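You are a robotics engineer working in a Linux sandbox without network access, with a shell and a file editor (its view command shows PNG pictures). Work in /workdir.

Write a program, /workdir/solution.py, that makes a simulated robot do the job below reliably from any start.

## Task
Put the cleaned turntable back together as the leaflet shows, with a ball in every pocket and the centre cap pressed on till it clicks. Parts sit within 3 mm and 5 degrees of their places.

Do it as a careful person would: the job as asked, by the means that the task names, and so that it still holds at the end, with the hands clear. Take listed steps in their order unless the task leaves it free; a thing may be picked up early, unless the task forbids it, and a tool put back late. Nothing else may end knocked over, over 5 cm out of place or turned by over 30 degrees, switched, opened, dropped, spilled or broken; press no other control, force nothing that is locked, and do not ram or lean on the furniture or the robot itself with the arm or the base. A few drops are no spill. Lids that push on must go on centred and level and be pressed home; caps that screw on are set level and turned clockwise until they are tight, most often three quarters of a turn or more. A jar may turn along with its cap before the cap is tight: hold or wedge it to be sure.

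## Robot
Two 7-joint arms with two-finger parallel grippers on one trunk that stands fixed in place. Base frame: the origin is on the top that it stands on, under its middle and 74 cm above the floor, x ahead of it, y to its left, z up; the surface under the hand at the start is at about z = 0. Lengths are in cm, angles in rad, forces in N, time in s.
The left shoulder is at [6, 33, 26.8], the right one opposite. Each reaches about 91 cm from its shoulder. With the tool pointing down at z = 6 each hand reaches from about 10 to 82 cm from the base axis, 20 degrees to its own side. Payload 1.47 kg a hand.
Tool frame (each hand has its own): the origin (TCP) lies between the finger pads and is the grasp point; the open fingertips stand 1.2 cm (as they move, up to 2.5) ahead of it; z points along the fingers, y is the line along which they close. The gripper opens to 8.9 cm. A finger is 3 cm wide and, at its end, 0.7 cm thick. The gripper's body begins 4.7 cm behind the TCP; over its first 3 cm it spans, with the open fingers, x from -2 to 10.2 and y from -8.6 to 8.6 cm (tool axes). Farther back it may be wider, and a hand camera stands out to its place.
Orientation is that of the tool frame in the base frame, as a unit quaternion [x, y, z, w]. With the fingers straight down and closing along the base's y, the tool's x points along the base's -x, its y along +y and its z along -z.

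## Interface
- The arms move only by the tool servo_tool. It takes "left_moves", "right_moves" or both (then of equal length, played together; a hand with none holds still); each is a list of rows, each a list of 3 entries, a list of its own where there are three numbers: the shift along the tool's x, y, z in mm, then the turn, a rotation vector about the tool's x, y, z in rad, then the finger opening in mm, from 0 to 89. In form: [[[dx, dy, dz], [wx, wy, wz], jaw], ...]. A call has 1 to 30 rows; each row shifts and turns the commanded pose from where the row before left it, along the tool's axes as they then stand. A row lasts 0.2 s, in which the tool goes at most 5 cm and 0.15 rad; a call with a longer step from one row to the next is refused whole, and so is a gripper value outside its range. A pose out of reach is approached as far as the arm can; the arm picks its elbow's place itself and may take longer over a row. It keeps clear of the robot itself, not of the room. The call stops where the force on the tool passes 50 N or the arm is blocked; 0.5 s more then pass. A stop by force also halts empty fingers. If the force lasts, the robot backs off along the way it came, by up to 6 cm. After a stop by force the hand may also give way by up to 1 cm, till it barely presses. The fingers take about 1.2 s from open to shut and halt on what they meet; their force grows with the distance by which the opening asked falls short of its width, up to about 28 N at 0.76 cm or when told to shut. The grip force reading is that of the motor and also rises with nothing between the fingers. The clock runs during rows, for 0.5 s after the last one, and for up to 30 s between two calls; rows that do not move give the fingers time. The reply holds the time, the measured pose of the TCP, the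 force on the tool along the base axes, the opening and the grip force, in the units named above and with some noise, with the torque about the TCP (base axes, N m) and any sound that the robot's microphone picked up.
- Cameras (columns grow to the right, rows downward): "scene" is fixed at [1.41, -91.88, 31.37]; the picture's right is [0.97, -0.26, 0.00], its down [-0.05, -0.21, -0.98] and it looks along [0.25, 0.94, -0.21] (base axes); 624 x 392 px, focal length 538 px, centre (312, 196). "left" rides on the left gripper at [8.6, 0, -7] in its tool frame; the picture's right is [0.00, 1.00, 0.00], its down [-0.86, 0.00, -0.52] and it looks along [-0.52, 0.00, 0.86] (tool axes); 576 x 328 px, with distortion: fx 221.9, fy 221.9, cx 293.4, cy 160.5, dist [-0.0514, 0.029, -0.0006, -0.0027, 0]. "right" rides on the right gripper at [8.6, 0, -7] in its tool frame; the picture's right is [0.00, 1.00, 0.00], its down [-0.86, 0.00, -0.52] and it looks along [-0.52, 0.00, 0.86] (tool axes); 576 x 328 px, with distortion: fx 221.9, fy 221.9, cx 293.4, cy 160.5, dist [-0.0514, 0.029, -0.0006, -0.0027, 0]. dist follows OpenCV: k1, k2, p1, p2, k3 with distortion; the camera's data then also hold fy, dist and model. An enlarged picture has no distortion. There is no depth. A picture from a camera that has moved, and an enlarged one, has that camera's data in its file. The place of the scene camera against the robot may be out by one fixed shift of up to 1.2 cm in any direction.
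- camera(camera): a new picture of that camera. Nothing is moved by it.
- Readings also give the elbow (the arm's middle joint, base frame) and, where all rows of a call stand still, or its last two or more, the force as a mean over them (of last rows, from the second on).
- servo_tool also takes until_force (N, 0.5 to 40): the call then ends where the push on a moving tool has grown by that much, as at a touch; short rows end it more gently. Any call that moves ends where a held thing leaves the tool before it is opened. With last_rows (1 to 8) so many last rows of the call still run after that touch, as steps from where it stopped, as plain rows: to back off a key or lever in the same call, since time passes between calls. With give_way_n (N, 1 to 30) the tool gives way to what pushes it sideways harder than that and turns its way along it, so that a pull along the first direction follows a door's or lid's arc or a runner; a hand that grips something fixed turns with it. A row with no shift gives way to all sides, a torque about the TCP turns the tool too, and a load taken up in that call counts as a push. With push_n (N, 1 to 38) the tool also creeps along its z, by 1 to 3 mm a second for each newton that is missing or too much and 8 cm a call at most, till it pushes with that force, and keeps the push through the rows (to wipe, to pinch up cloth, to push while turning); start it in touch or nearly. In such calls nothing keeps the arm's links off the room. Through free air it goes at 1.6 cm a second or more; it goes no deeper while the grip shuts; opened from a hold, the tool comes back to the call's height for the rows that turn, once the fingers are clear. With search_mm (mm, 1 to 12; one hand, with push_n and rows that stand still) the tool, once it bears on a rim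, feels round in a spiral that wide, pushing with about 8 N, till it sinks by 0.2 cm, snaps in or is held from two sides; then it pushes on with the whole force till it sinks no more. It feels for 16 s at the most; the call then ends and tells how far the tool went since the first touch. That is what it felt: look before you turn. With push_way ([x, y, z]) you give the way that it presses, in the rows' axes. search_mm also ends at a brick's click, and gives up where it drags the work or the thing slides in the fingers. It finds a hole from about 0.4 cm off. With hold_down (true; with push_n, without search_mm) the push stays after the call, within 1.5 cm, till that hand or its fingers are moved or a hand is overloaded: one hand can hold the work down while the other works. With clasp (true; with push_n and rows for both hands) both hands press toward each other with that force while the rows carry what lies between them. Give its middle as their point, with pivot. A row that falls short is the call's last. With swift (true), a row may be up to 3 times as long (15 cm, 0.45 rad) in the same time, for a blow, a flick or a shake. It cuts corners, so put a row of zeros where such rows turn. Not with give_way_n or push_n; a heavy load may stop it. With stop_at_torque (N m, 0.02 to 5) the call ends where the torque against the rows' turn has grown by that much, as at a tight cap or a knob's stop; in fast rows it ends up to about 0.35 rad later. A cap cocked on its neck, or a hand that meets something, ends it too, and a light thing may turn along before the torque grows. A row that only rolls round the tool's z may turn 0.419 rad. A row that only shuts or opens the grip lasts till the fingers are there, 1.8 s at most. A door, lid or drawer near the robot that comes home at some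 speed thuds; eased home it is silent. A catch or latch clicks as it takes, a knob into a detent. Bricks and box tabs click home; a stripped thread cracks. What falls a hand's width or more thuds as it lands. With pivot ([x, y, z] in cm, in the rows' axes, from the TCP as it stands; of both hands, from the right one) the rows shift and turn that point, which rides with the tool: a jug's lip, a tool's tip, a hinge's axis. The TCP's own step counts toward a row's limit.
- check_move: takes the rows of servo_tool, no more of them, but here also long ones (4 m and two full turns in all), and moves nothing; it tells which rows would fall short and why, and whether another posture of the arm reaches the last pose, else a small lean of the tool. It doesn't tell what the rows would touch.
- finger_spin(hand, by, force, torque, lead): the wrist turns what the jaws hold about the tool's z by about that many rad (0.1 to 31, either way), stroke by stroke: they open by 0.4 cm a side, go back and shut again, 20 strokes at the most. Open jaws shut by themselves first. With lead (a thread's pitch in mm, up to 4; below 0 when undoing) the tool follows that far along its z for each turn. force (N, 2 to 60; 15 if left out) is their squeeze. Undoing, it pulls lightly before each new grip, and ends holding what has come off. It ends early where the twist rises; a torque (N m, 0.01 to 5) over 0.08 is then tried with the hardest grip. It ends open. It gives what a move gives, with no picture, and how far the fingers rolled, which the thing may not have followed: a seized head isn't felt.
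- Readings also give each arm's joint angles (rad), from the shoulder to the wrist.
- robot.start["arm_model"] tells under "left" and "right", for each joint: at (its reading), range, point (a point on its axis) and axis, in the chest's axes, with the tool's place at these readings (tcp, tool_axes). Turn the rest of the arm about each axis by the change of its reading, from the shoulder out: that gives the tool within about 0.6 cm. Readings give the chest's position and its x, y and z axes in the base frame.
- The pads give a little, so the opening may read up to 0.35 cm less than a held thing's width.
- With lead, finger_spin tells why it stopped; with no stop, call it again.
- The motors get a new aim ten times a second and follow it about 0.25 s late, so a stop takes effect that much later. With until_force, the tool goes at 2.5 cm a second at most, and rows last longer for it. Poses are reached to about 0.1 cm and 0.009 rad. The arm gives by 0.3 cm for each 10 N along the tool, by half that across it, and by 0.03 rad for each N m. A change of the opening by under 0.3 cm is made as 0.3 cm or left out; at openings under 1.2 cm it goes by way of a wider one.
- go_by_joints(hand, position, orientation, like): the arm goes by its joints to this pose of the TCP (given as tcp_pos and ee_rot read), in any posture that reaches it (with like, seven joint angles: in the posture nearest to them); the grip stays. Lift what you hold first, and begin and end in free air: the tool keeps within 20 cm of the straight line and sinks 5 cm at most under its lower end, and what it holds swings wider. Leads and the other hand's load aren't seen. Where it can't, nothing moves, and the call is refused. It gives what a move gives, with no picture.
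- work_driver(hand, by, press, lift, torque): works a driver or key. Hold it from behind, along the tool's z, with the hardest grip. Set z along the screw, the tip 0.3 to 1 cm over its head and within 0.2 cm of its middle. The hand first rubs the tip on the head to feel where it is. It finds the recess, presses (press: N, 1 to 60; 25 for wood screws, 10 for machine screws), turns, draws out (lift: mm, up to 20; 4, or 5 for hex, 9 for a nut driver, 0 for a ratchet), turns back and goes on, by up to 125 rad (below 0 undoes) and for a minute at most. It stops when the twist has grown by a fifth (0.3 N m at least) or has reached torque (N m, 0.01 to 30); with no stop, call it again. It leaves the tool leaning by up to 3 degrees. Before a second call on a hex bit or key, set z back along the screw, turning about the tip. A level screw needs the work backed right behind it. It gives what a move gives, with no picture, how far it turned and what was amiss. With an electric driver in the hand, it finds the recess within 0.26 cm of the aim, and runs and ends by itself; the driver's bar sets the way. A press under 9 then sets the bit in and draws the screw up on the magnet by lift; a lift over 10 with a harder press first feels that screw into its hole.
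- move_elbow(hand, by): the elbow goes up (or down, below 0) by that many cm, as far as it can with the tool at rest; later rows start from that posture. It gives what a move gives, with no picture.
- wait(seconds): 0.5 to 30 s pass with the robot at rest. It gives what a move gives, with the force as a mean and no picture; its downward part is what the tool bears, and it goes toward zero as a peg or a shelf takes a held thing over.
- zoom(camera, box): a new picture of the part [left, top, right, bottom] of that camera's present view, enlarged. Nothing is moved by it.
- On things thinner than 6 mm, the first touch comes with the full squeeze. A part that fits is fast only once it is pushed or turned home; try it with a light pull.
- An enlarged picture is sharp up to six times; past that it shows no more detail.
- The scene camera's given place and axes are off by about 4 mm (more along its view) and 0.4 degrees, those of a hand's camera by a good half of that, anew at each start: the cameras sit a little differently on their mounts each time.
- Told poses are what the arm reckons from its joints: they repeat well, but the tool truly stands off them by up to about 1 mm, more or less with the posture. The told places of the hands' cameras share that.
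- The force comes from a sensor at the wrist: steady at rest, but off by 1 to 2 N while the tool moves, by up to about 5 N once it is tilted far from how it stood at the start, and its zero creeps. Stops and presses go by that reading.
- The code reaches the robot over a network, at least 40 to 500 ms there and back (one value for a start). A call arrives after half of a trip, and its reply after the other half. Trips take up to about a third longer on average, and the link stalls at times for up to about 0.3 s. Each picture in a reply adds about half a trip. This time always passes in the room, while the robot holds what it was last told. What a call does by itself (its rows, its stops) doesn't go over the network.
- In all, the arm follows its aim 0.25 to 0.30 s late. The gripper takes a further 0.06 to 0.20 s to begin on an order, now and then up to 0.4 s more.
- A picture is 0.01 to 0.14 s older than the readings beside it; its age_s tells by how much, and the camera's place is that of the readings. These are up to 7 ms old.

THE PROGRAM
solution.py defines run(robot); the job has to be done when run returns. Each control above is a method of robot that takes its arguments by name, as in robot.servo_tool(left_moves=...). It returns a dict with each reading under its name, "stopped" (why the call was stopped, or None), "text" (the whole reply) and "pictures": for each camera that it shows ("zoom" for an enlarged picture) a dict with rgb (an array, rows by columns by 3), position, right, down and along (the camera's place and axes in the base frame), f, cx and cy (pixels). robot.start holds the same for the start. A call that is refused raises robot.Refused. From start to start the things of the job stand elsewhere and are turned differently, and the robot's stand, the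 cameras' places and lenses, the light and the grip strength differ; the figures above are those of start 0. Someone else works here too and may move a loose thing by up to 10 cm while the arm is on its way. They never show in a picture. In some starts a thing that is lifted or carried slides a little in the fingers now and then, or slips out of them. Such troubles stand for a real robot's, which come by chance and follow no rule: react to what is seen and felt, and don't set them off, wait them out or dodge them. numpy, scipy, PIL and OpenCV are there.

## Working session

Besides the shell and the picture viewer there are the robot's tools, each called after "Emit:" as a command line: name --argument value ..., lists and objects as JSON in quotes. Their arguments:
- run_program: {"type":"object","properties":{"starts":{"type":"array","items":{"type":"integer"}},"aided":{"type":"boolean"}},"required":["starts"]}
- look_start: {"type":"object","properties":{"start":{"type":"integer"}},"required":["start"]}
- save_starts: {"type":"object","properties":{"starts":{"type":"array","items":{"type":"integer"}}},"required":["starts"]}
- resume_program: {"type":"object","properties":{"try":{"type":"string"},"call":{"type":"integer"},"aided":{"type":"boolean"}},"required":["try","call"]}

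Start 0 reads:
time_s: 0.0
left_tcp_pos: [46.23, -0.6, 35.48]
left_ee_rot: [-0.001, 1.0, 0.0, -0.001]
left_wrist_force: [0.0, 0.0, 0.0]
left_moment: [0.0, 0.0, 0.0]
left_width: 8.88
left_grip_force: 0.1
left_joint angles: [0.55, 0.173, 0.168, 1.468, -0.028, 1.504, -2.426]
left_elbow: [14.2, 27.0, 54.79]
right_tcp_pos: [34.86, -40.36, 32.89]
right_ee_rot: [-0.001, 1.0, 0.0, 0.001]
right_wrist_force: [0.0, 0.0, 0.0]
right_moment: [0.0, 0.0, 0.0]
right_width: 8.88
right_grip_force: 0.2
right_joint angles: [-0.883, -0.707, 0.435, 2.292, 0.278, 1.51, 2.58]
right_elbow: [-2.09, -19.7, 52.2]
chest position: [-0.01, -0.01, 26.78]
chest axes: [[1.0, 0.0004, 0.0], [-0.0004, 1.0, 0.0], [0.0, 0.0, 1.0]]
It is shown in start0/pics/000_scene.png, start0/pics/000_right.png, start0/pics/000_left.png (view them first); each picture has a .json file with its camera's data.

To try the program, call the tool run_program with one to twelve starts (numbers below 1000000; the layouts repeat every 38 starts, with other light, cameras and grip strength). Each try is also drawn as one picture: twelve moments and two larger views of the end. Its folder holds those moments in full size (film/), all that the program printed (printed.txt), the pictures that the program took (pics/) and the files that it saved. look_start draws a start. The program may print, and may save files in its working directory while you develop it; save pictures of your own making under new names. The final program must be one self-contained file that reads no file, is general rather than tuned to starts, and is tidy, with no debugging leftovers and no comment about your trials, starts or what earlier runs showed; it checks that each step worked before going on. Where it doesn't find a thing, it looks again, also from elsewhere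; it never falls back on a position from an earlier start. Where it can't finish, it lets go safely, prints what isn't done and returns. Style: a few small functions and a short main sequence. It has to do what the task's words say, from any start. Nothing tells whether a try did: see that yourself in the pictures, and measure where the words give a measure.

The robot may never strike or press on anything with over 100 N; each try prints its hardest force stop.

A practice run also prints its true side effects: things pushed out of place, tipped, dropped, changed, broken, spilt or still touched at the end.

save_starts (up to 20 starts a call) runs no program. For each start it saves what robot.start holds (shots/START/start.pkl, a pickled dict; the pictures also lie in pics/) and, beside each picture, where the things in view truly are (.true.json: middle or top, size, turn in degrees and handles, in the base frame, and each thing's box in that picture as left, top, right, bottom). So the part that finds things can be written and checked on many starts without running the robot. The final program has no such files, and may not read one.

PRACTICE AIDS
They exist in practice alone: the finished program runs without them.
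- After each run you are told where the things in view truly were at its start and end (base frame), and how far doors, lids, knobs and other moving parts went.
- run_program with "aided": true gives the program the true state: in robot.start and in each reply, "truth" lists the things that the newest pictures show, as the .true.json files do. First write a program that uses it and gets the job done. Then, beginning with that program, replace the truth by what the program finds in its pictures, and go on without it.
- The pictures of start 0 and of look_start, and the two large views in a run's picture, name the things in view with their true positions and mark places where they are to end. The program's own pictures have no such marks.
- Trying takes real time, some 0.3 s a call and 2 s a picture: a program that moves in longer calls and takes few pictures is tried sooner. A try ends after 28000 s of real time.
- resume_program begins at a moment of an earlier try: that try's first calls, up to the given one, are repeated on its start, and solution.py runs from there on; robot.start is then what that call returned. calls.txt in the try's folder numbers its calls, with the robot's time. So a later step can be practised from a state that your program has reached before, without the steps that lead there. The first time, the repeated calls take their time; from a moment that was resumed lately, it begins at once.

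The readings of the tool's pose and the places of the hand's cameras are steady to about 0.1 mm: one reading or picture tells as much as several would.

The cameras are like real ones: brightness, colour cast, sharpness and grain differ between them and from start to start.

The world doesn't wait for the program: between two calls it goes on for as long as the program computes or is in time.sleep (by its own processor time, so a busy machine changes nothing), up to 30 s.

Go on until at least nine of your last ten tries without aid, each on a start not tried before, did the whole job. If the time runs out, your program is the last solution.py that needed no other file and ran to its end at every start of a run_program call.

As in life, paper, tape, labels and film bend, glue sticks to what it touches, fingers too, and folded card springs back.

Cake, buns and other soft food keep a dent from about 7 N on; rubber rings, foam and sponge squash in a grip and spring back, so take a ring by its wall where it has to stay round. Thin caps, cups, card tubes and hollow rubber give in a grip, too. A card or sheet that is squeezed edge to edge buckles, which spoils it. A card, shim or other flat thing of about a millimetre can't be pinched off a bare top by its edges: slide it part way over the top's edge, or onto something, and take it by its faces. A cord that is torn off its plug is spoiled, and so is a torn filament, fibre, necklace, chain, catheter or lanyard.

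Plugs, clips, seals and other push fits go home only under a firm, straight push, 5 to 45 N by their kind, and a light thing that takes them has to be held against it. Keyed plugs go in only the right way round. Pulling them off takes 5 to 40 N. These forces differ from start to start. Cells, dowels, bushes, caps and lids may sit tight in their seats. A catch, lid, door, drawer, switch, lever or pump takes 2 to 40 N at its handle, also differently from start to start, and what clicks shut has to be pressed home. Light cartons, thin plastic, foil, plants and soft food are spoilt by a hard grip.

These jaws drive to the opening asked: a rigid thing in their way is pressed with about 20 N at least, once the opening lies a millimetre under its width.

```bash
cd /workdir; ls -laR . | head -50; cat start0/pics/*.json; nproc; free -g; python3 -c "import cv2, numpy, scipy; print(cv2.__version__, numpy.__version__, scipy.__version__)"
```

```text
.:
total 16
drwxr-xr-x  4 agent agent 4096 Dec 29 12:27 .
drwxr-xr-x 22 root  root  4096 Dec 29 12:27 ..
drwxr-xr-x  2 agent agent 4096 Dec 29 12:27 pics
drwxr-xr-x  3 agent agent 4096 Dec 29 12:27 start0

./pics:
total 8
drwxr-xr-x 2 agent agent 4096 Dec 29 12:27 .
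drwxr-xr-x 4 agent agent 4096 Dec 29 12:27 ..

./start0:
total 12
drwxr-xr-x 3 agent agent 4096 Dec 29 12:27 .
drwxr-xr-x 4 agent agent 4096 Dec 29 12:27 ..
drwxr-xr-x 2 agent agent 4096 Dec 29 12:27 pics

./start0/pics:
total 924
drwxr-xr-x 2 agent agent   4096 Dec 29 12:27 .
drwxr-xr-x 3 agent agent   4096 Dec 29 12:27 ..
-rw-r--r-- 1 agent agent    272 Jan  1  1970 000_left.json
-rw-r--r-- 1 agent agent 237314 Jan  1  1970 000_left.png
-rw-r--r-- 1 agent agent    271 Jan  1  1970 000_right.json
-rw-r--r-- 1 agent agent 303117 Jan  1  1970 000_right.png
-rw-r--r-- 1 agent agent    195 Jan  1  1970 000_scene.json
-rw-r--r-- 1 agent agent 378964 Jan  1  1970 000_scene.png
{"position": [37.57, -0.69, 42.58], "right": [-0.0011, 1.0, 0.0025], "down": [0.8572, -0.0002, 0.5151], "along": [0.5151, 0.0028, -0.8572], "f": 221.9, "cx": 293.4, "cy": 160.5, "fy": 221.9, "dist": [-0.0514, 0.029, -0.0006, -0.0027, 0], "model": "radial", "age_s": 0.044}{"position": [26.23, -40.38, 39.9], "right": [-0.0028, 1.0, 0.0024], "down": [0.8556, 0.0012, 0.5176], "along": [0.5176, 0.0036, -0.8556], "f": 221.9, "cx": 293.4, "cy": 160.5, "fy": 221.9, "dist": [-0.0514, 0.029, -0.0006, -0.0027, 0], "model": "radial", "age_s": 0.041}{"position": [1.41, -91.88, 31.37], "right": [0.9668, -0.2554, 0.0], "down": [-0.0543, -0.2055, -0.9771], "along": [0.2496, 0.9447, -0.2126], "f": 538.5, "cx": 312.0, "cy": 196.0, "age_s": 0.052}2
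               total        used        free      shared  buff/cache   available
Mem:               3           0           3           0           0           3
Swap:              0           0           0
4.12.0 2.3.5 1.16.1
```

View /workdir/start0/pics/000_scene.png

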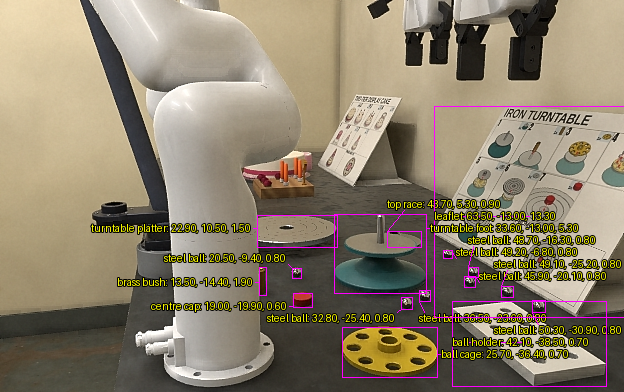

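View /workdir/start0/pics/000_left.png

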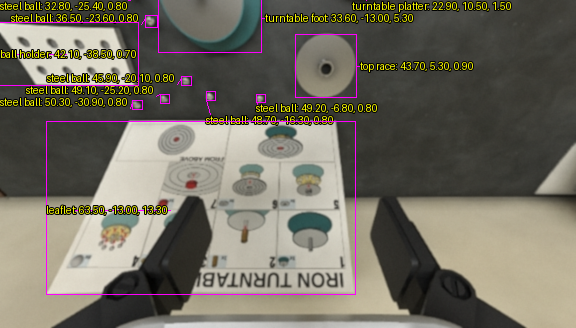

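View /workdir/start0/pics/000_right.png

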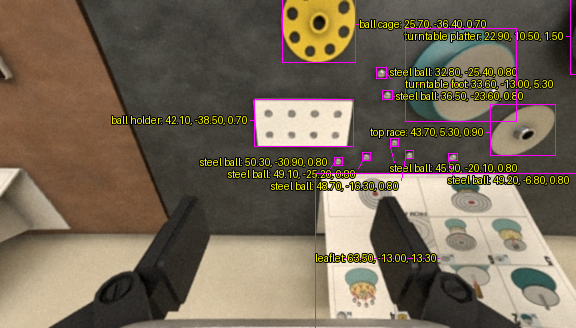

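Emit:
save_starts --starts '[0,1,2,3,4,5,6,7,8,9,10,11,12,13,14,15,16,17,18,19]'

```text
shots/0: start.pkl, pics/000_scene.true.json, pics/000_right.true.json, pics/000_left.true.json
shots/1: start.pkl, pics/000_scene.true.json, pics/000_right.true.json, pics/000_left.true.json
shots/2: start.pkl, pics/000_scene.true.json, pics/000_right.true.json, pics/000_left.true.json
shots/3: start.pkl, pics/000_scene.true.json, pics/000_right.true.json, pics/000_left.true.json
shots/4: start.pkl, pics/000_scene.true.json, pics/000_right.true.json, pics/000_left.true.json
shots/5: start.pkl, pics/000_scene.true.json, pics/000_right.true.json, pics/000_left.true.json
shots/6: start.pkl, pics/000_scene.true.json, pics/000_right.true.json, pics/000_left.true.json
shots/7: start.pkl, pics/000_scene.true.json, pics/000_right.true.json, pics/000_left.true.json
shots/8: start.pkl, pics/000_scene.true.json, pics/000_right.true.json, pics/000_left.true.json
shots/9: start.pkl, pics/000_scene.true.json, pics/000_right.true.json, pics/000_left.true.json
shots/10: start.pkl, pics/000_scene.true.json, pics/000_right.true.json, pics/000_left.true.json
shots/11: start.pkl, pics/000_scene.true.json, pics/000_right.true.json, pics/000_left.true.json
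shots/12: start.pkl, pics/000_scene.true.json, pics/000_right.true.json, pics/000_left.true.json
shots/13: start.pkl, pics/000_scene.true.json, pics/000_right.true.json, pics/000_left.true.json
shots/14: start.pkl, pics/000_scene.true.json, pics/000_right.true.json, pics/000_left.true.json
shots/15: start.pkl, pics/000_scene.true.json, pics/000_right.true.json, pics/000_left.true.json
shots/16: start.pkl, pics/000_scene.true.json, pics/000_right.true.json, pics/000_left.true.json
shots/17: start.pkl, pics/000_scene.true.json, pics/000_right.true.json, pics/000_left.true.json
shots/18: start.pkl, pics/000_scene.true.json, pics/000_right.true.json, pics/000_left.true.json
shots/19: start.pkl, pics/000_scene.true.json, pics/000_right.true.json, pics/000_left.true.json
```

Emit:
look_start --start 1

```text
time_s: 0.0
left_tcp_pos: [44.25, 13.48, 27.37]
left_ee_rot: [0.0, 1.0, 0.0, 0.0]
left_wrist_force: [0.0, 0.0, 0.0]
left_moment: [0.0, 0.0, 0.0]
left_width: 8.87
left_grip_force: 0.0
left_joint angles: [0.703, -0.162, -0.216, 2.082, -0.037, 1.22, -2.639]
left_elbow: [6.89, 33.69, 56.51]
right_tcp_pos: [41.84, -19.99, 25.81]
right_ee_rot: [0.0, 1.0, 0.0, 0.001]
right_wrist_force: [0.0, 0.0, 0.0]
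right_moment: [0.0, 0.0, 0.0]
right_width: 8.87
right_grip_force: 0.0
right_joint angles: [1.4, -0.541, -0.881, 2.257, -0.429, 1.278, -2.414]
right_elbow: [7.9, -45.83, 53.61]
chest position: [-0.01, -0.01, 26.81]
chest axes: [[1.0, 0.0004, 0.0], [-0.0004, 1.0, 0.0], [0.0, 0.0, 1.0]]
pictures: runs/002_start1/pics/000_scene.png, runs/002_start1/pics/000_right.png, runs/002_start1/pics/000_left.png
```

```bash
cd /workdir; ls -R shots/0; for f in shots/0/pics/*.true.json; do echo $f; cat $f; echo; done; python3 -c "
import pickle
d=pickle.load(open('shots/0/start.pkl','rb'))
for k,v in d.items():
    if k=='pictures':
        for c,p in v.items():
            print(c,{kk:(vv if kk!='rgb' else vv.shape) for kk,vv in p.items()})
    else: print(k,':',repr(v))
"
```

```text
shots/0:
pics
start.pkl

shots/0/pics:
000_left.json
000_left.png
000_left.true.json
000_right.json
000_right.png
000_right.true.json
000_scene.json
000_scene.png
000_scene.true.json
shots/0/pics/000_left.true.json
{"time_s": 0.0, "things": [{"name": "brass bush", "centre": [13.5, -14.4, 1.9], "size": [1.9, 1.9, 3.8], "yaw": -151.0, "tilt": 0, "foot_top_z": [0.0, 3.8]}, {"name": "ball cage", "centre": [25.7, -36.4, 0.7], "size": [11.3, 11.3, 1.5], "yaw": 119.0, "tilt": 0, "foot_top_z": [0.0, 1.5]}, {"name": "steel ball", "centre": [36.5, -23.6, 0.8], "size": [1.6, 1.6, 1.6], "yaw": -98.0, "tilt": 0, "foot_top_z": [0.0, 1.6], "box": [145, 15, 157, 27]}, {"name": "steel ball", "centre": [50.3, -30.9, 0.8], "size": [1.6, 1.6, 1.6], "yaw": -175.0, "tilt": 0, "foot_top_z": [0.0, 1.6], "box": [132, 100, 142, 109]}, {"name": "steel ball", "centre": [45.9, -20.1, 0.8], "size": [1.6, 1.6, 1.6], "yaw": 18.0, "tilt": 0, "foot_top_z": [0.0, 1.6], "box": [181, 76, 191, 85]}, {"name": "steel ball", "centre": [49.2, -6.8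, 0.8], "size": [1.6, 1.6, 1.6], "yaw": 15.0, "tilt": 0, "foot_top_z": [0.0, 1.6], "box": [256, 94, 265, 102]}, {"name": "steel ball", "centre": [49.1, -25.2, 0.8], "size": [1.6, 1.6, 1.6], "yaw": 95.0, "tilt": 0, "foot_top_z": [0.0, 1.6], "box": [160, 94, 169, 103]}, {"name": "steel ball", "centre": [32.8, -25.4, 0.8], "size": [1.6, 1.6, 1.6], "yaw": -85.0, "tilt": 0, "foot_top_z": [0.0, 1.6], "box": [124, -11, 137, -1]}, {"name": "steel ball", "centre": [48.7, -16.3, 0.8], "size": [1.6, 1.6, 1.6], "yaw": -133.0, "tilt": 0, "foot_top_z": [0.0, 1.6], "box": [206, 91, 215, 100]}, {"name": "steel ball", "centre": [20.5, -9.4, 0.8], "size": [1.6, 1.6, 1.6], "yaw": 110.0, "tilt": 0, "foot_top_z": [0.0, 1.6]}, {"name": "top race", "centre": [43.7, 5.3, 0.9], "size": [10.8, 10.8, 1.8], "yaw": -107.0, "tilt": 0, "foot_top_z": [0.0, 1.8], "box": [295, 34, 356, 97]}, {"name": "turntable platter", "centre": [22.9, 10.5, 1.5], "size": [20.0, 20.0, 3.0], "yaw": 14.0, "tilt": 0, "foot_top_z": [0.0, 3.0], "box": [352, -9, 381, -7]}, {"name": "centre cap", "centre": [19.0, -19.9, 0.6], "size": [2.8, 2.8, 1.1], "yaw": 165.0, "tilt": 0, "foot_top_z": [0.0, 1.1]}, {"name": "ball holder", "centre": [42.1, -38.5, 0.7], "size": [17.5, 9.0, 1.4], "yaw": -90.0, "tilt": 0, "foot_top_z": [0.0, 1.4], "box": [-6, 22, 138, 85]}, {"name": "leaflet", "centre": [63.5, -13.0, 13.3], "size": [42.0, 19.3, 26.5], "yaw": -90.0, "tilt": 0, "foot_top_z": [0.0, 26.5], "box": [46, 121, 355, 294]}, {"name": "turntable foot", "centre": [33.6, -13.0, 5.3], "size": [15.0, 15.0, 10.6], "yaw": -90.0, "tilt": 0, "foot_top_z": [0.0, 10.6], "box": [158, -10, 261, 52]}]}
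shots/0/pics/000_right.true.json
{"time_s": 0.0, "things": [{"name": "brass bush", "centre": [13.5, -14.4, 1.9], "size": [1.9, 1.9, 3.8], "yaw": -151.0, "tilt": 0, "foot_top_z": [0.0, 3.8]}, {"name": "ball cage", "centre": [25.7, -36.4, 0.7], "size": [11.3, 11.3, 1.5], "yaw": 119.0, "tilt": 0, "foot_top_z": [0.0, 1.5], "box": [282, -10, 355, 62]}, {"name": "steel ball", "centre": [36.5, -23.6, 0.8], "size": [1.6, 1.6, 1.6], "yaw": -98.0, "tilt": 0, "foot_top_z": [0.0, 1.6], "box": [382, 90, 392, 99]}, {"name": "steel ball", "centre": [50.3, -30.9, 0.8], "size": [1.6, 1.6, 1.6], "yaw": -175.0, "tilt": 0, "foot_top_z": [0.0, 1.6], "box": [334, 157, 342, 165]}, {"name": "steel ball", "centre": [45.9, -20.1, 0.8], "size": [1.6, 1.6, 1.6], "yaw": 18.0, "tilt": 0, "foot_top_z": [0.0, 1.6], "box": [390, 138, 398, 146]}, {"name": "steel ball", "centre": [49.2, -6.8, 0.8], "size": [1.6, 1.6, 1.6], "yaw": 15.0, "tilt": 0, "foot_top_z": [0.0, 1.6], "box": [448, 153, 457, 160]}, {"name": "steel ball", "centre": [49.1, -25.2, 0.8], "size": [1.6, 1.6, 1.6], "yaw": 95.0, "tilt": 0, "foot_top_z": [0.0, 1.6], "box": [362, 152, 370, 160]}, {"name": "steel ball", "centre": [32.8, -25.4, 0.8], "size": [1.6, 1.6, 1.6], "yaw": -85.0, "tilt": 0, "foot_top_z": [0.0, 1.6], "box": [376, 67, 386, 78]}, {"name": "steel ball", "centre": [48.7, -16.3, 0.8], "size": [1.6, 1.6, 1.6], "yaw": -133.0, "tilt": 0, "foot_top_z": [0.0, 1.6], "box": [405, 150, 413, 158]}, {"name": "steel ball", "centre": [20.5, -9.4, 0.8], "size": [1.6, 1.6, 1.6], "yaw": 110.0, "tilt": 0, "foot_top_z": [0.0, 1.6]}, {"name": "top race", "centre": [43.7, 5.3, 0.9], "size": [10.8, 10.8, 1.8], "yaw": -107.0, "tilt": 0, "foot_top_z": [0.0, 1.8], "box": [490, 104, 555, 155]}, {"name": "turntable platter", "centre": [22.9, 10.5, 1.5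], "size": [20.0, 20.0, 3.0], "yaw": 14.0, "tilt": 0, "foot_top_z": [0.0, 3.0], "box": [570, -22, 613, 74]}, {"name": "centre cap", "centre": [19.0, -19.9, 0.6], "size": [2.8, 2.8, 1.1], "yaw": 165.0, "tilt": 0, "foot_top_z": [0.0, 1.1]}, {"name": "ball holder", "centre": [42.1, -38.5, 0.7], "size": [17.5, 9.0, 1.4], "yaw": -90.0, "tilt": 0, "foot_top_z": [0.0, 1.4], "box": [254, 99, 353, 146]}, {"name": "leaflet", "centre": [63.5, -13.0, 13.3], "size": [42.0, 19.3, 26.5], "yaw": -90.0, "tilt": 0, "foot_top_z": [0.0, 26.5], "box": [315, 173, 610, 341]}, {"name": "turntable foot", "centre": [33.6, -13.0, 5.3], "size": [15.0, 15.0, 10.6], "yaw": -90.0, "tilt": 0, "foot_top_z": [0.0, 10.6], "box": [405, 28, 516, 121]}]}
shots/0/pics/000_scene.true.json
{"time_s": 0.0, "things": [{"name": "brass bush", "centre": [13.5, -14.4, 1.9], "size": [1.9, 1.9, 3.8], "yaw": -151.0, "tilt": 0, "foot_top_z": [0.0, 3.8], "box": [259, 267, 266, 295]}, {"name": "ball cage", "centre": [25.7, -36.4, 0.7], "size": [11.3, 11.3, 1.5], "yaw": 119.0, "tilt": 0, "foot_top_z": [0.0, 1.5], "box": [342, 327, 437, 377]}, {"name": "steel ball", "centre": [36.5, -23.6, 0.8], "size": [1.6, 1.6, 1.6], "yaw": -98.0, "tilt": 0, "foot_top_z": [0.0, 1.6], "box": [419, 290, 430, 301]}, {"name": "steel ball", "centre": [50.3, -30.9, 0.8], "size": [1.6, 1.6, 1.6], "yaw": -175.0, "tilt": 0, "foot_top_z": [0.0, 1.6], "box": [532, 300, 545, 312]}, {"name": "steel ball", "centre": [45.9, -20.1, 0.8], "size": [1.6, 1.6, 1.6], "yaw": 18.0, "tilt": 0, "foot_top_z": [0.0, 1.6], "box": [464, 276, 475, 287]}, {"name": "steel ball", "centre": [49.2, -6.8, 0.8], "size": [1.6, 1.6, 1.6], "yaw": 15.0, "tilt": 0, "foot_top_z": [0.0, 1.6], "box": [443, 250, 452, 258]}, {"name": "steel ball", "centre": [49.1, -25.2, 0.8], "size":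 [1.6, 1.6, 1.6], "yaw": 95.0, "tilt": 0, "foot_top_z": [0.0, 1.6], "box": [501, 286, 513, 297]}, {"name": "steel ball", "centre": [32.8, -25.4, 0.8], "size": [1.6, 1.6, 1.6], "yaw": -85.0, "tilt": 0, "foot_top_z": [0.0, 1.6], "box": [401, 297, 412, 309]}, {"name": "steel ball", "centre": [48.7, -16.3, 0.8], "size": [1.6, 1.6, 1.6], "yaw": -133.0, "tilt": 0, "foot_top_z": [0.0, 1.6], "box": [468, 267, 478, 277]}, {"name": "steel ball", "centre": [20.5, -9.4, 0.8], "size": [1.6, 1.6, 1.6], "yaw": 110.0, "tilt": 0, "foot_top_z": [0.0, 1.6], "box": [292, 268, 301, 278]}, {"name": "top race", "centre": [43.7, 5.3, 0.9], "size": [10.8, 10.8, 1.8], "yaw": -107.0, "tilt": 0, "foot_top_z": [0.0, 1.8], "box": [387, 231, 421, 247]}, {"name": "turntable platter", "centre": [22.9, 10.5, 1.5], "size": [20.0, 20.0, 3.0], "yaw": 14.0, "tilt": 0, "foot_top_z": [0.0, 3.0], "box": [257, 215, 337, 247]}, {"name": "centre cap", "centre": [19.0, -19.9, 0.6], "size": [2.8, 2.8, 1.1], "yaw": 165.0, "tilt": 0, "foot_top_z": [0.0, 1.1], "box": [293, 293, 312, 307]}, {"name": "ball holder", "centre": [42.1, -38.5, 0.7], "size": [17.5, 9.0, 1.4], "yaw": -90.0, "tilt": 0, "foot_top_z": [0.0, 1.4], "box": [452, 301, 606, 386]}, {"name": "leaflet", "centre": [63.5, -13.0, 13.3], "size": [42.0, 19.3, 26.5], "yaw": -90.0, "tilt": 0, "foot_top_z": [0.0, 26.5], "box": [434, 106, 624, 317]}, {"name": "turntable foot", "centre": [33.6, -13.0, 5.3], "size": [15.0, 15.0, 10.6], "yaw": -90.0, "tilt": 0, "foot_top_z": [0.0, 10.6], "box": [334, 214, 426, 293]}]}
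stopped : None
text : 'time_s: 0.0\nleft_tcp_pos: [46.23, -0.6, 35.48]\nleft_ee_rot: [-0.001, 1.0, 0.0, -0.001]\nleft_wrist_force: [0.0, 0.0, 0.0]\nleft_moment: [0.0, 0.0, 0.0]\nleft_width: 8.88\nleft_grip_force: 0.1\nleft_joint angles: [0.55, 0.173, 0.168, 1.468, -0.028, 1.504, -2.426]\nleft_elbow: [14.2, 27.0, 54.79]\nright_tcp_pos: [34.86, -40.36, 32.89]\nright_ee_rot: [-0.001, 1.0, 0.0, 0.001]\nright_wrist_force: [0.0, 0.0, 0.0]\nright_moment: [0.0, 0.0, 0.0]\nright_width: 8.88\nright_grip_force: 0.2\nright_joint angles: [-0.883, -0.707, 0.435, 2.292, 0.278, 1.51, 2.58]\nright_elbow: [-2.09, -19.7, 52.2]\nchest position: [-0.01, -0.01, 26.78]\nchest axes: [[1.0, 0.0004, 0.0], [-0.0004, 1.0, 0.0], [0.0, 0.0, 1.0]]'
time_s : 0.0
left_tcp_pos : [46.23, -0.6, 35.48]
left_ee_rot : [-0.001, 1.0, 0.0, -0.001]
left_wrist_force : [0.0, 0.0, 0.0]
left_moment : [0.0, 0.0, 0.0]
left_width : 8.88
left_grip_force : 0.1
left_joint angles : [0.55, 0.173, 0.168, 1.468, -0.028, 1.504, -2.426]
left_elbow : [14.2, 27.0, 54.79]
right_tcp_pos : [34.86, -40.36, 32.89]
right_ee_rot : [-0.001, 1.0, 0.0, 0.001]
right_wrist_force : [0.0, 0.0, 0.0]
right_moment : [0.0, 0.0, 0.0]
right_width : 8.88
right_grip_force : 0.2
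right_joint angles : [-0.883, -0.707, 0.435, 2.292, 0.278, 1.51, 2.58]
right_elbow : [-2.09, -19.7, 52.2]
chest position : [-0.01, -0.01, 26.78]
chest axes : [[1.0, 0.0004, 0.0], [-0.0004, 1.0, 0.0], [0.0, 0.0, 1.0]]
scene {'position': array([  1.41, -91.88,  31.37]), 'right': array([ 0.9668, -0.2554,  0.    ]), 'down': array([-0.0543, -0.2055, -0.9771]), 'along': array([ 0.2496,  0.9447, -0.2126]), 'f': 538.5, 'cx': 312.0, 'cy': 196.0, 'age_s': 0.052, 'rgb': (392, 624, 3)}
right {'position': array([ 26.23, -40.38,  39.9 ]), 'right': array([-0.0028,  1.    ,  0.0024]), 'down': array([0.8556, 0.0012, 0.5176]), 'along': array([ 0.5176,  0.0036, -0.8556]), 'f': 221.9, 'cx': 293.4, 'cy': 160.5, 'fy': 221.9, 'dist': array([-0.0514,  0.029 , -0.0006, -0.0027,  0.    ]), 'model': 'radial', 'age_s': 0.041, 'rgb': (328, 576, 3)}
left {'position': array([37.57, -0.69, 42.58]), 'right': array([-0.0011,  1.    ,  0.0025]), 'down': array([ 8.572e-01, -2.000e-04,  5.151e-01]), 'along': array([ 0.5151,  0.0028, -0.8572]), 'f': 221.9, 'cx': 293.4, 'cy': 160.5, 'fy': 221.9, 'dist': array([-0.0514,  0.029 , -0.0006, -0.0027,  0.    ]), 'model': 'radial', 'age_s': 0.044, 'rgb': (328, 576, 3)}
arm_model : {'left': {'at': [0.54891, 0.17349, 0.1672, 1.46782, -0.02793, 1.50447, -2.42531], 'range': [[-3.05433, 3.05433], [-2.02458, 2.05949], [-3.05433, 3.05433], [-0.05236, 3.15905], [-3.05433, 3.05433], [-1.65806, 3.10669], [-3.05433, 3.05433]], 'point': [[6.0, 33.0, 0.0], [6.0, 33.0, 0.0], [10.31, 30.36, 28.86], [14.21, 26.95, 27.97], [40.54, 4.36, 33.37], [40.54, 4.36, 33.37], [46.25, -0.63, 23.66]], 'axis': [[0.0, 0.0, -1.0], [0.5218, 0.8531, 0.0], [-0.1472, 0.0901, -0.985], [0.6544, 0.7556, -0.0287], [-0.7528, 0.6547, 0.068], [0.6562, 0.7546, -0.0009], [0.0018, -0.0004, 1.0]], 'slides': [False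, False, False, False, False, False, False], 'tcp': [46.23, -0.62, 8.68], 'tool_axes': [[-1.0, -0.0006, 0.0018], [-0.0005, 1.0, 0.0004], [-0.0018, 0.0004, -1.0]]}, 'right': {'at': [-0.88244, -0.70616, 0.43389, 2.29162, 0.27786, 1.51023, 2.57925], 'range': [[-3.05433, 3.05433], [-2.02458, 2.05949], [-3.05433, 3.05433], [-0.05236, 3.15905], [-3.05433, 3.05433], [-1.65806, 3.10669], [-3.05433, 3.05433]], 'point': [[6.0, -33.0, 0.0], [6.0, -33.0, 0.0], [-6.08, -18.32, 22.3], [-2.07, -19.71, 25.39], [28.39, -36.33, 30.78], [28.39, -36.33, 30.78], [34.84, -40.36, 21.09]], 'axis': [[0.0, 0.0, 1.0], [0.7723, 0.6353, 0.0], [-0.4123, 0.5012, 0.7608], [0.4975, 0.8235, -0.2729], [0.8455, -0.5306, -0.0598], [0.5316, 0.847, 0.001], [0.0011, 0.0004, -1.0]], 'slides': [False, False, False, False, False, False, False], 'tcp': [34.86, -40.36, 6.11], 'tool_axes': [[-1.0, -0.0019, -0.0011], [-0.0019, 1.0, 0.0004], [0.0011, 0.0004, -1.0]]}}
```

View /workdir/runs/002_start1/pics/000_scene.png

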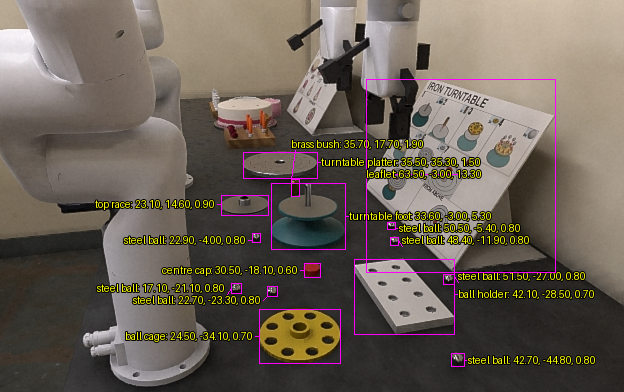

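Emit:
save_starts --starts '[20,21,22,23,24,25,26,27,28,29,30,31,32,33,34,35,36,37]'

```text
shots/20: start.pkl, pics/000_scene.true.json, pics/000_right.true.json, pics/000_left.true.json
shots/21: start.pkl, pics/000_scene.true.json, pics/000_right.true.json, pics/000_left.true.json
shots/22: start.pkl, pics/000_scene.true.json, pics/000_right.true.json, pics/000_left.true.json
shots/23: start.pkl, pics/000_scene.true.json, pics/000_right.true.json, pics/000_left.true.json
shots/24: start.pkl, pics/000_scene.true.json, pics/000_right.true.json, pics/000_left.true.json
shots/25: start.pkl, pics/000_scene.true.json, pics/000_right.true.json, pics/000_left.true.json
shots/26: start.pkl, pics/000_scene.true.json, pics/000_right.true.json, pics/000_left.true.json
shots/27: start.pkl, pics/000_scene.true.json, pics/000_right.true.json, pics/000_left.true.json
shots/28: start.pkl, pics/000_scene.true.json, pics/000_right.true.json, pics/000_left.true.json
shots/29: start.pkl, pics/000_scene.true.json, pics/000_right.true.json, pics/000_left.true.json
shots/30: start.pkl, pics/000_scene.true.json, pics/000_right.true.json, pics/000_left.true.json
shots/31: start.pkl, pics/000_scene.true.json, pics/000_right.true.json, pics/000_left.true.json
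shots/32: start.pkl, pics/000_scene.true.json, pics/000_right.true.json, pics/000_left.true.json
shots/33: start.pkl, pics/000_scene.true.json, pics/000_right.true.json, pics/000_left.true.json
shots/34: start.pkl, pics/000_scene.true.json, pics/000_right.true.json, pics/000_left.true.json
shots/35: start.pkl, pics/000_scene.true.json, pics/000_right.true.json, pics/000_left.true.json
shots/36: start.pkl, pics/000_scene.true.json, pics/000_right.true.json, pics/000_left.true.json
shots/37: start.pkl, pics/000_scene.true.json, pics/000_right.true.json, pics/000_left.true.json
```

```bash
cd /workdir; cat > tab.py <<'E'
import json,pickle,glob,os
for s in range(38):
    if not os.path.exists(f'shots/{s}'): continue
    T={}
    th=json.load(open(f'shots/{s}/pics/000_scene.true.json'))['things']
    d=pickle.load(open(f'shots/{s}/start.pkl','rb'))
    print('==',s,'L',d['left_tcp_pos'],'R',d['right_tcp_pos'],'chest',d['chest position'],'cam',d['pictures']['scene']['position'],d['pictures']['scene']['f'],d['pictures']['left']['f'], 'sh',d['arm_model']['left']['point'][0])
    for t in th:
        if t['name']!='steel ball': print('   ',t['name'],t['centre'],t['size'],t['yaw'],t['tilt'] or '')
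    print('    balls',[tuple(t['centre']) for t in th if t['name']=='steel ball'],{tuple(t['size']) for t in th if t['name']=='steel ball'})
E
python3 tab.py | head -150
```

```text
== 0 L [46.23, -0.6, 35.48] R [34.86, -40.36, 32.89] chest [-0.01, -0.01, 26.78] cam [  1.41 -91.88  31.37] 538.5 221.9 sh [6.0, 33.0, 0.0]
    brass bush [13.5, -14.4, 1.9] [1.9, 1.9, 3.8] -151.0 
    ball cage [25.7, -36.4, 0.7] [11.3, 11.3, 1.5] 119.0 
    top race [43.7, 5.3, 0.9] [10.8, 10.8, 1.8] -107.0 
    turntable platter [22.9, 10.5, 1.5] [20.0, 20.0, 3.0] 14.0 
    centre cap [19.0, -19.9, 0.6] [2.8, 2.8, 1.1] 165.0 
    ball holder [42.1, -38.5, 0.7] [17.5, 9.0, 1.4] -90.0 
    leaflet [63.5, -13.0, 13.3] [42.0, 19.3, 26.5] -90.0 
    turntable foot [33.6, -13.0, 5.3] [15.0, 15.0, 10.6] -90.0 
    balls [(36.5, -23.6, 0.8), (50.3, -30.9, 0.8), (45.9, -20.1, 0.8), (49.2, -6.8, 0.8), (49.1, -25.2, 0.8), (32.8, -25.4, 0.8), (48.7, -16.3, 0.8), (20.5, -9.4, 0.8)] {(1.6, 1.6, 1.6)}
== 1 L [44.25, 13.48, 27.37] R [41.84, -19.99, 25.81] chest [-0.01, -0.01, 26.81] cam [ 12.73 -89.16  42.7 ] 484.6 221.9 sh [6.0, 33.0, 0.0]
    brass bush [35.7, 17.7, 1.9] [1.9, 1.9, 3.8] 47.0 
    ball cage [24.5, -34.1, 0.7] [11.3, 11.3, 1.5] 145.0 
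    top race [23.1, 14.6, 0.9] [10.8, 10.8, 1.8] -24.0 
    turntable platter [35.5, 35.3, 1.5] [20.0, 20.0, 3.0] -6.0 
    centre cap [30.5, -18.1, 0.6] [2.8, 2.8, 1.1] 58.0 
    ball holder [42.1, -28.5, 0.7] [17.5, 9.0, 1.4] -90.0 
    turntable foot [33.6, -3.0, 5.3] [15.0, 15.0, 10.6] -90.0 
    leaflet [63.5, -3.0, 13.3] [42.0, 19.3, 26.5] -90.0 
    balls [(51.5, -27.0, 0.8), (40.2, 8.2, 0.8), (22.9, -4.0, 0.8), (17.1, -21.1, 0.8), (50.5, -5.4, 0.8), (22.7, -23.3, 0.8), (42.7, -44.8, 0.8), (48.4, -11.9, 0.8)] {(1.6, 1.6, 1.6)}
== 2 L [35.66, 16.23, 35.42] R [37.78, -10.28, 35.33] chest [-0.0, 0.01, 26.81] cam [-24.38 -31.4   92.92] 538.5 221.9 sh [6.0, 33.0, 0.0]
    brass bush [40.1, 19.2, 1.9] [1.9, 1.9, 3.8] -141.0 
    ball cage [19.6, -20.7, 0.7] [11.3, 11.3, 1.5] 179.0 
    top race [37.0, 27.8, 0.9] [10.8, 10.8, 1.8] -95.0 
    turntable platter [32.6, 49.4, 1.5] [20.0, 20.0, 3.0] 16.0 
    centre cap [27.6, -9.4, 0.6] [2.8, 2.8, 1.1] 85.0 
    turntable foot [28.6, 12.0, 5.3] [15.0, 15.0, 10.6] -90.0 
    leaflet [57.4, 12.2, 13.3] [42.0, 19.3, 26.5] -88.0 
    ball holder [37.1, -13.5, 0.7] [17.5, 9.0, 1.4] -90.0 
    balls [(52.8, -26.1, 0.8), (41.5, 1.1, 0.8), (59.3, -16.5, 0.8), (41.5, -26.8, 0.8), (10.8, 6.6, 0.8), (38.8, 6.6, 0.8), (45.8, -15.8, 0.8), (58.3, -20.4, 0.8)] {(1.6, 1.6, 1.6)}
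== 3 L [39.67, 23.8, 28.95] R [38.34, -8.22, 32.41] chest [-0.01, 0.01, 26.8] cam [  5.11 -70.58  33.69] 530.6 221.9 sh [6.0, 33.0, 0.0]
    brass bush [50.5, -8.5, 1.9] [1.9, 1.9, 3.8] 34.0 
    ball cage [22.5, -16.2, 0.7] [11.3, 11.3, 1.5] 80.0 
    top race [45.3, 33.5, 0.9] [10.8, 10.8, 1.8] -80.0 
    turntable platter [24.6, 44.7, 1.5] [20.0, 20.0, 3.0] -180.0 
    turntable foot [33.6, 17.0, 5.3] [15.0, 15.0, 10.6] -90.0 
    leaflet [63.5, 17.0, 13.3] [42.0, 19.3, 26.5] -90.0 
    ball holder [42.1, -8.5, 0.7] [17.5, 9.0, 1.4] -90.0 
    balls [(35.2, -22.9, 0.8), (32.4, -7.0, 0.8), (33.4, 0.8, 0.8), (43.4, 5.2, 0.8), (49.7, 20.5, 0.8), (41.7, -24.7, 0.8), (21.5, 3.8, 0.8), (57.1, -14.6, 0.8)] {(1.6, 1.6, 1.6)}
== 4 L [41.25, 21.03, 26.55] R [38.05, -9.16, 34.55] chest [0.0, -0.0, 26.79] cam [  1.55 100.75  66.73] 466.9 221.9 sh [6.0, 33.0, 0.0]
    brass bush [35.4, 6.7, 1.9] [1.9, 1.9, 3.8] -75.0 
    ball cage [16.3, -0.6, 0.7] [11.3, 11.3, 1.5] -78.0 
    top race [44.6, 31.5, 0.9] [10.8, 10.8, 1.8] -90.0 
    turntable platter [23.3, 53.3, 1.5] [20.0, 20.0, 3.0] 123.0 
    centre cap [51.2, 42.9, 0.6] [2.8, 2.8, 1.1] 123.0 
    turntable foot [33.6, 17.0, 5.3] [15.0, 15.0, 10.6] -90.0 
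    leaflet [63.5, 17.0, 13.3] [42.0, 19.3, 26.5] -90.0 
    ball holder [42.1, -8.5, 0.7] [17.5, 9.0, 1.4] -90.0 
    balls [(46.6, -23.2, 0.8), (57.3, -10.3, 0.8), (46.8, 7.3, 0.8), (50.7, -9.1, 0.8), (52.9, -15.2, 0.8), (20.2, 12.8, 0.8)] {(1.6, 1.6, 1.6)}
== 5 L [36.95, 12.94, 30.1] R [41.03, -21.38, 32.31] chest [0.02, 0.01, 26.8] cam [-24.5  -41.73  86.51] 538.5 221.9 sh [6.0, 33.0, 0.0]
    brass bush [16.2, 6.0, 1.9] [1.9, 1.9, 3.8] -97.0 
    ball cage [25.1, -26.5, 0.7] [11.3, 11.3, 1.5] 175.0 
    top race [34.0, 22.2, 0.9] [10.8, 10.8, 1.8] -92.0 
    turntable platter [30.0, 42.3, 1.5] [20.0, 20.0, 3.0] 175.0 
    centre cap [24.4, -8.5, 0.6] [2.8, 2.8, 1.1] 90.0 
    turntable foot [33.6, 7.0, 5.3] [15.0, 15.0, 10.6] -90.0 
    ball holder [42.1, -18.5, 0.7] [17.5, 9.0, 1.4] -90.0 
    leaflet [62.5, 10.1, 13.3] [42.0, 19.3, 26.5] -91.0 
    balls [(18.8, 10.6, 0.8), (24.6, -13.2, 0.8), (50.2, -29.7, 0.8), (30.7, -14.1, 0.8), (47.0, -7.3, 0.8), (41.7, -31.1, 0.8), (28.5, -4.8, 0.8), (35.0, -6.2, 0.8)] {(1.6, 1.6, 1.6)}
== 6 L [38.4, -7.5, 32.62] R [38.48, -42.53, 35.81] chest [0.02, -0.01, 26.8] cam [   1.08 -112.01   38.15] 530.7 221.9 sh [6.0, 33.0, 0.0]
    brass bush [13.1, -16.8, 1.9] [1.9, 1.9, 3.8] -69.0 
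    ball cage [23.5, -52.1, 0.7] [11.3, 11.3, 1.5] 8.0 
    top race [44.6, -8.5, 0.9] [10.8, 10.8, 1.8] -90.0 
    turntable platter [21.0, 6.8, 1.5] [20.0, 20.0, 3.0] 38.0 
    centre cap [49.5, 2.8, 0.6] [2.8, 2.8, 1.1] -143.0 
    turntable foot [33.6, -23.0, 5.3] [15.0, 15.0, 10.6] -90.0 
    ball holder [42.1, -48.5, 0.7] [17.5, 9.0, 1.4] -90.0 
    leaflet [62.7, -22.2, 13.3] [42.0, 19.3, 26.5] -88.0 
    balls [(39.6, -33.6, 0.8), (33.7, -42.8, 0.8), (29.3, -36.3, 0.8), (53.2, -48.2, 0.8), (49.6, -27.7, 0.8), (46.6, -20.1, 0.8), (53.3, -56.1, 0.8)] {(1.6, 1.6, 1.6)}
== 7 L [40.68, 22.07, 31.17] R [37.46, -11.45, 30.4] chest [0.01, 0.0, 26.82] cam [  8.92   3.25 108.52] 538.5 221.9 sh [6.0, 33.0, 0.0]
    brass bush [50.6, -21.1, 1.9] [1.9, 1.9, 3.8] -135.0 
    ball cage [18.7, -21.2, 0.7] [11.3, 11.3, 1.5] -73.0 
    top race [40.4, 24.9, 0.9] [10.8, 10.8, 1.8] -74.0 
    turntable platter [41.8, 50.3, 1.5] [20.0, 20.0, 3.0] -142.0 
    centre cap [21.9, 18.3, 0.6] [2.8, 2.8, 1.1] -46.0 
    ball holder [42.1, -18.5, 0.7] [17.5, 9.0, 1.4] -90.0 
    turntable foot [33.6, 7.0, 5.3] [15.0, 15.0, 10.6] -90.0 
    leaflet [63.1, 5.8, 13.3] [42.0, 19.3, 26.5] -90.0 
    balls [(18.8, 4.7, 0.8), (47.5, 12.3, 0.8), (45.5, 0.1, 0.8), (41.1, -4.3, 0.8), (35.8, -4.4, 0.8), (50.3, 16.3, 0.8), (47.5, -4.0, 0.8), (47.6, 8.1, 0.8)] {(1.6, 1.6, 1.6)}
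== 8 L [37.6, 26.95, 33.04] R [38.38, -7.62, 28.4] chest [0.01, 0.01, 26.78] cam [-28.4  -24.48  82.73] 538.5 221.9 sh [6.0, 33.0, 0.0]
    brass bush [14.6, 23.6, 1.9] [1.9, 1.9, 3.8] -102.0 
    ball cage [19.9, -13.5, 0.7] [11.3, 11.3, 1.5] 98.0 
    top race [41.4, 34.8, 0.9] [10.8, 10.8, 1.8] -66.0 
    turntable platter [39.3, 58.7, 1.5] [20.0, 20.0, 3.0] 21.0 
    centre cap [22.8, 20.0, 0.6] [2.8, 2.8, 1.1] -86.0 
    ball holder [42.1, -8.5, 0.7] [17.5, 9.0, 1.4] -90.0 
    turntable foot [33.6, 17.0, 5.3] [15.0, 15.0, 10.6] -90.0 
    leaflet [62.0, 21.7, 13.3] [42.0, 19.3, 26.5] -92.0 
    balls [(31.9, -2.0, 0.8), (28.4, 3.5, 0.8), (54.6, -13.1, 0.8), (43.9, 14.4, 0.8), (59.5, -6.6, 0.8), (33.4, -20.9, 0.8), (37.2, 6.1, 0.8), (39.5, -22.2, 0.8)] {(1.6, 1.6, 1.6)}
== 9 L [34.84, 18.06, 35.62] R [34.57, -18.3, 35.36] chest [0.0, 0.01, 26.79] cam [  9.89 -11.24 103.44] 450.5 221.9 sh [6.0, 33.0, 0.0]
    brass bush [34.2, -6.1, 1.9] [1.9, 1.9, 3.8] -129.0 
    ball cage [10.1, -16.9, 0.7] [11.3, 11.3, 1.5] 84.0 
    top race [41.9, 22.1, 0.9] [10.8, 10.8, 1.8] -93.0 
    turntable platter [42.0, 42.9, 1.5] [20.0, 20.0, 3.0] 100.0 
    centre cap [11.7, 4.9, 0.6] [2.8, 2.8, 1.1] -25.0 
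    turntable foot [33.6, 7.0, 5.3] [15.0, 15.0, 10.6] -90.0 
    ball holder [42.1, -18.5, 0.7] [17.5, 9.0, 1.4] -90.0 
    leaflet [63.5, 7.0, 13.3] [42.0, 19.3, 26.5] -90.0 
    balls [(27.6, -8.9, 0.8), (45.0, -1.9, 0.8), (17.2, 9.0, 0.8), (31.3, -31.0, 0.8), (45.0, 3.8, 0.8), (61.2, -19.4, 0.8), (21.8, -25.8, 0.8), (49.8, -8.4, 0.8)] {(1.6, 1.6, 1.6)}
== 10 L [45.9, -6.12, 23.54] R [32.49, -50.35, 26.95] chest [-0.0, 0.01, 26.8] cam [ -5.36 -91.17  37.17] 467.7 221.9 sh [6.0, 33.0, 0.0]
    brass bush [49.8, -29.7, 1.9] [1.9, 1.9, 3.8] 137.0 
    ball cage [18.1, -44.8, 0.7] [11.3, 11.3, 1.5] -12.0 
    top race [16.4, -1.5, 0.9] [10.8, 10.8, 1.8] 153.0 
    turntable platter [28.5, 27.0, 1.5] [20.0, 20.0, 3.0] 84.0 
    centre cap [40.6, 3.1, 0.6] [2.8, 2.8, 1.1] -30.0 
    leaflet [63.0, -11.1, 13.3] [42.0, 19.3, 26.5] -89.0 
    turntable foot [33.6, -13.0, 5.3] [15.0, 15.0, 10.6] -90.0 
    ball holder [42.1, -38.5, 0.7] [17.5, 9.0, 1.4] -90.0 
    balls [(43.7, -50.4, 0.8), (52.9, -36.1, 0.8), (35.1, -25.9, 0.8), (19.2, -22.3, 0.8), (32.6, -48.4, 0.8), (48.9, -11.6, 0.8), (47.2, -23.6, 0.8), (48.8, -17.3, 0.8)] {(1.6, 1.6, 1.6)}
== 11 L [44.6, 12.33, 27.54] R [37.88, -26.52, 33.85] chest [0.01, -0.01, 26.82] cam [  1.12   9.17 109.13] 538.5 221.9 sh [6.0, 33.0, 0.0]
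    brass bush [46.5, -21.1, 1.9] [1.9, 1.9, 3.8] 29.0 
    ball cage [16.2, -6.3, 0.7] [11.3, 11.3, 1.5] -91.0 
    top race [34.5, 28.9, 0.9] [10.8, 10.8, 1.8] -25.0 
    turntable platter [19.6, 48.2, 1.5] [20.0, 20.0, 3.0] -91.0 
    centre cap [41.4, 11.7, 0.6] [2.8, 2.8, 1.1] 138.0 
    leaflet [57.5, 9.3, 13.3] [42.0, 19.3, 26.5] -90.0 
    turntable foot [28.6, 12.0, 5.3] [15.0, 15.0, 10.6] -90.0 
    ball holder [37.1, -13.5, 0.7] [17.5, 9.0, 1.4] -90.0 
    balls [(15.8, -20.3, 0.8), (24.8, 0.7, 0.8), (41.3, 0.0, 0.8), (8.5, 11.0, 0.8), (20.0, -24.8, 0.8), (29.3, -5.0, 0.8), (33.4, 1.1, 0.8), (47.1, -16.4, 0.8)] {(1.6, 1.6, 1.6)}
== 12 L [38.42, 25.75, 32.14] R [38.1, -9.05, 30.53] chest [-0.01, -0.02, 26.81] cam [ -9.86 -20.09 100.99] 470.9 221.9 sh [6.0, 33.0, 0.0]
    brass bush [22.7, 9.7, 1.9] [1.9, 1.9, 3.8] 57.0 
    ball cage [13.2, -0.1, 0.7] [11.3, 11.3, 1.5] -8.0 
    top race [33.9, 34.4, 0.9] [10.8, 10.8, 1.8] -96.0 
    turntable platter [29.9, 58.6, 1.5] [20.0, 20.0, 3.0] 126.0 
    centre cap [15.7, 24.4, 0.6] [2.8, 2.8, 1.1] 158.0 
    ball holder [42.1, -8.5, 0.7] [17.5, 9.0, 1.4] -90.0 
    turntable foot [33.6, 17.0, 5.3] [15.0, 15.0, 10.6] -90.0 
    leaflet [62.8, 17.6, 13.3] [42.0, 19.3, 26.5] -90.0 
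    balls [(26.5, -6.9, 0.8), (22.0, -14.5, 0.8), (30.8, -6.8, 0.8), (31.2, -11.6, 0.8), (36.8, 6.9, 0.8), (50.8, -15.1, 0.8), (40.8, -24.2, 0.8), (59.9, -19.3, 0.8)] {(1.6, 1.6, 1.6)}
== 13 L [40.13, 36.32, 26.65] R [45.54, -8.12, 27.9] chest [0.01, 0.01, 26.79] cam [ -8.35  29.63 107.94] 538.5 221.9 sh [6.0, 33.0, 0.0]
    brass bush [24.4, 1.1, 1.9] [1.9, 1.9, 3.8] -51.0 
    ball cage [11.3, -10.9, 0.7] [11.3, 11.3, 1.5] -10.0 
    top race [38.6, 33.1, 0.9] [10.8, 10.8, 1.8] 173.0 
    turntable platter [36.7, 53.3, 1.5] [20.0, 20.0, 3.0] -180.0 
    centre cap [20.6, 20.3, 0.6] [2.8, 2.8, 1.1] -70.0 
    ball holder [42.1, -13.5, 0.7] [17.5, 9.0, 1.4] -90.0 
    leaflet [63.5, 12.0, 13.3] [42.0, 19.3, 26.5] -90.0 
    turntable foot [33.6, 12.0, 5.3] [15.0, 15.0, 10.6] -90.0 
    balls [(21.6, -4.6, 0.8), (17.5, 1.6, 0.8), (49.1, 18.7, 0.8), (54.3, -16.4, 0.8), (40.0, 24.0, 0.8), (48.6, -5.4, 0.8), (33.1, -23.4, 0.8), (28.2, -5.1, 0.8)] {(1.6, 1.6, 1.6)}
== 14 L [46.28, 2.86, 25.72] R [37.73, -26.81, 31.89] chest [0.01, 0.01, 26.81] cam [ 10.8  -92.47  48.82] 538.5 221.9 sh [6.0, 33.0, 0.0]
    ball cage [23.9, -21.1, 0.7] [11.3, 11.3, 1.5] 1.0 
    top race [37.3, 13.5, 0.9] [10.8, 10.8, 1.8] -96.0 
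    turntable platter [46.5, 35.5, 1.5] [20.0, 20.0, 3.0] 105.0 
    centre cap [15.0, 0.9, 0.6] [2.8, 2.8, 1.1] -113.0 
    leaflet [63.5, -3.0, 13.3] [42.0, 19.3, 26.5] -90.0 
    turntable foot [33.6, -3.0, 5.3] [15.0, 15.0, 10.6] -90.0 
    ball holder [42.1, -28.5, 0.7] [17.5, 9.0, 1.4] -90.0 
    balls [(32.9, -20.8, 0.8), (45.5, -12.9, 0.8), (31.1, -34.0, 0.8), (44.6, -43.2, 0.8), (22.3, -12.0, 0.8), (46.2, -5.3, 0.8), (52.4, -26.8, 0.8), (50.5, -10.0, 0.8)] {(1.6, 1.6, 1.6)}
== 15 L [45.36, 9.22, 26.75] R [47.66, -34.03, 28.89] chest [-0.01, -0.01, 26.8] cam [ -7.24  -9.1  107.45] 522.1 221.9 sh [6.0, 33.0, 0.0]
    brass bush [20.8, 7.8, 1.9] [1.9, 1.9, 3.8] 38.0 Traceback (most recent call last):
  File "/workdir/tab.py", line 9, in <module>
    if t['name']!='steel ball': print('   ',t['name'],t['centre'],t['size'],t['yaw'],t['tilt'] or '')
                                ~~~~~^^^^^^^^^^^^^^^^^^^^^^^^^^^^^^^^^^^^^^^^^^^^^^^^^^^^^^^^^^^^^^^^
BrokenPipeError: [Errno 32] Broken pipe
```

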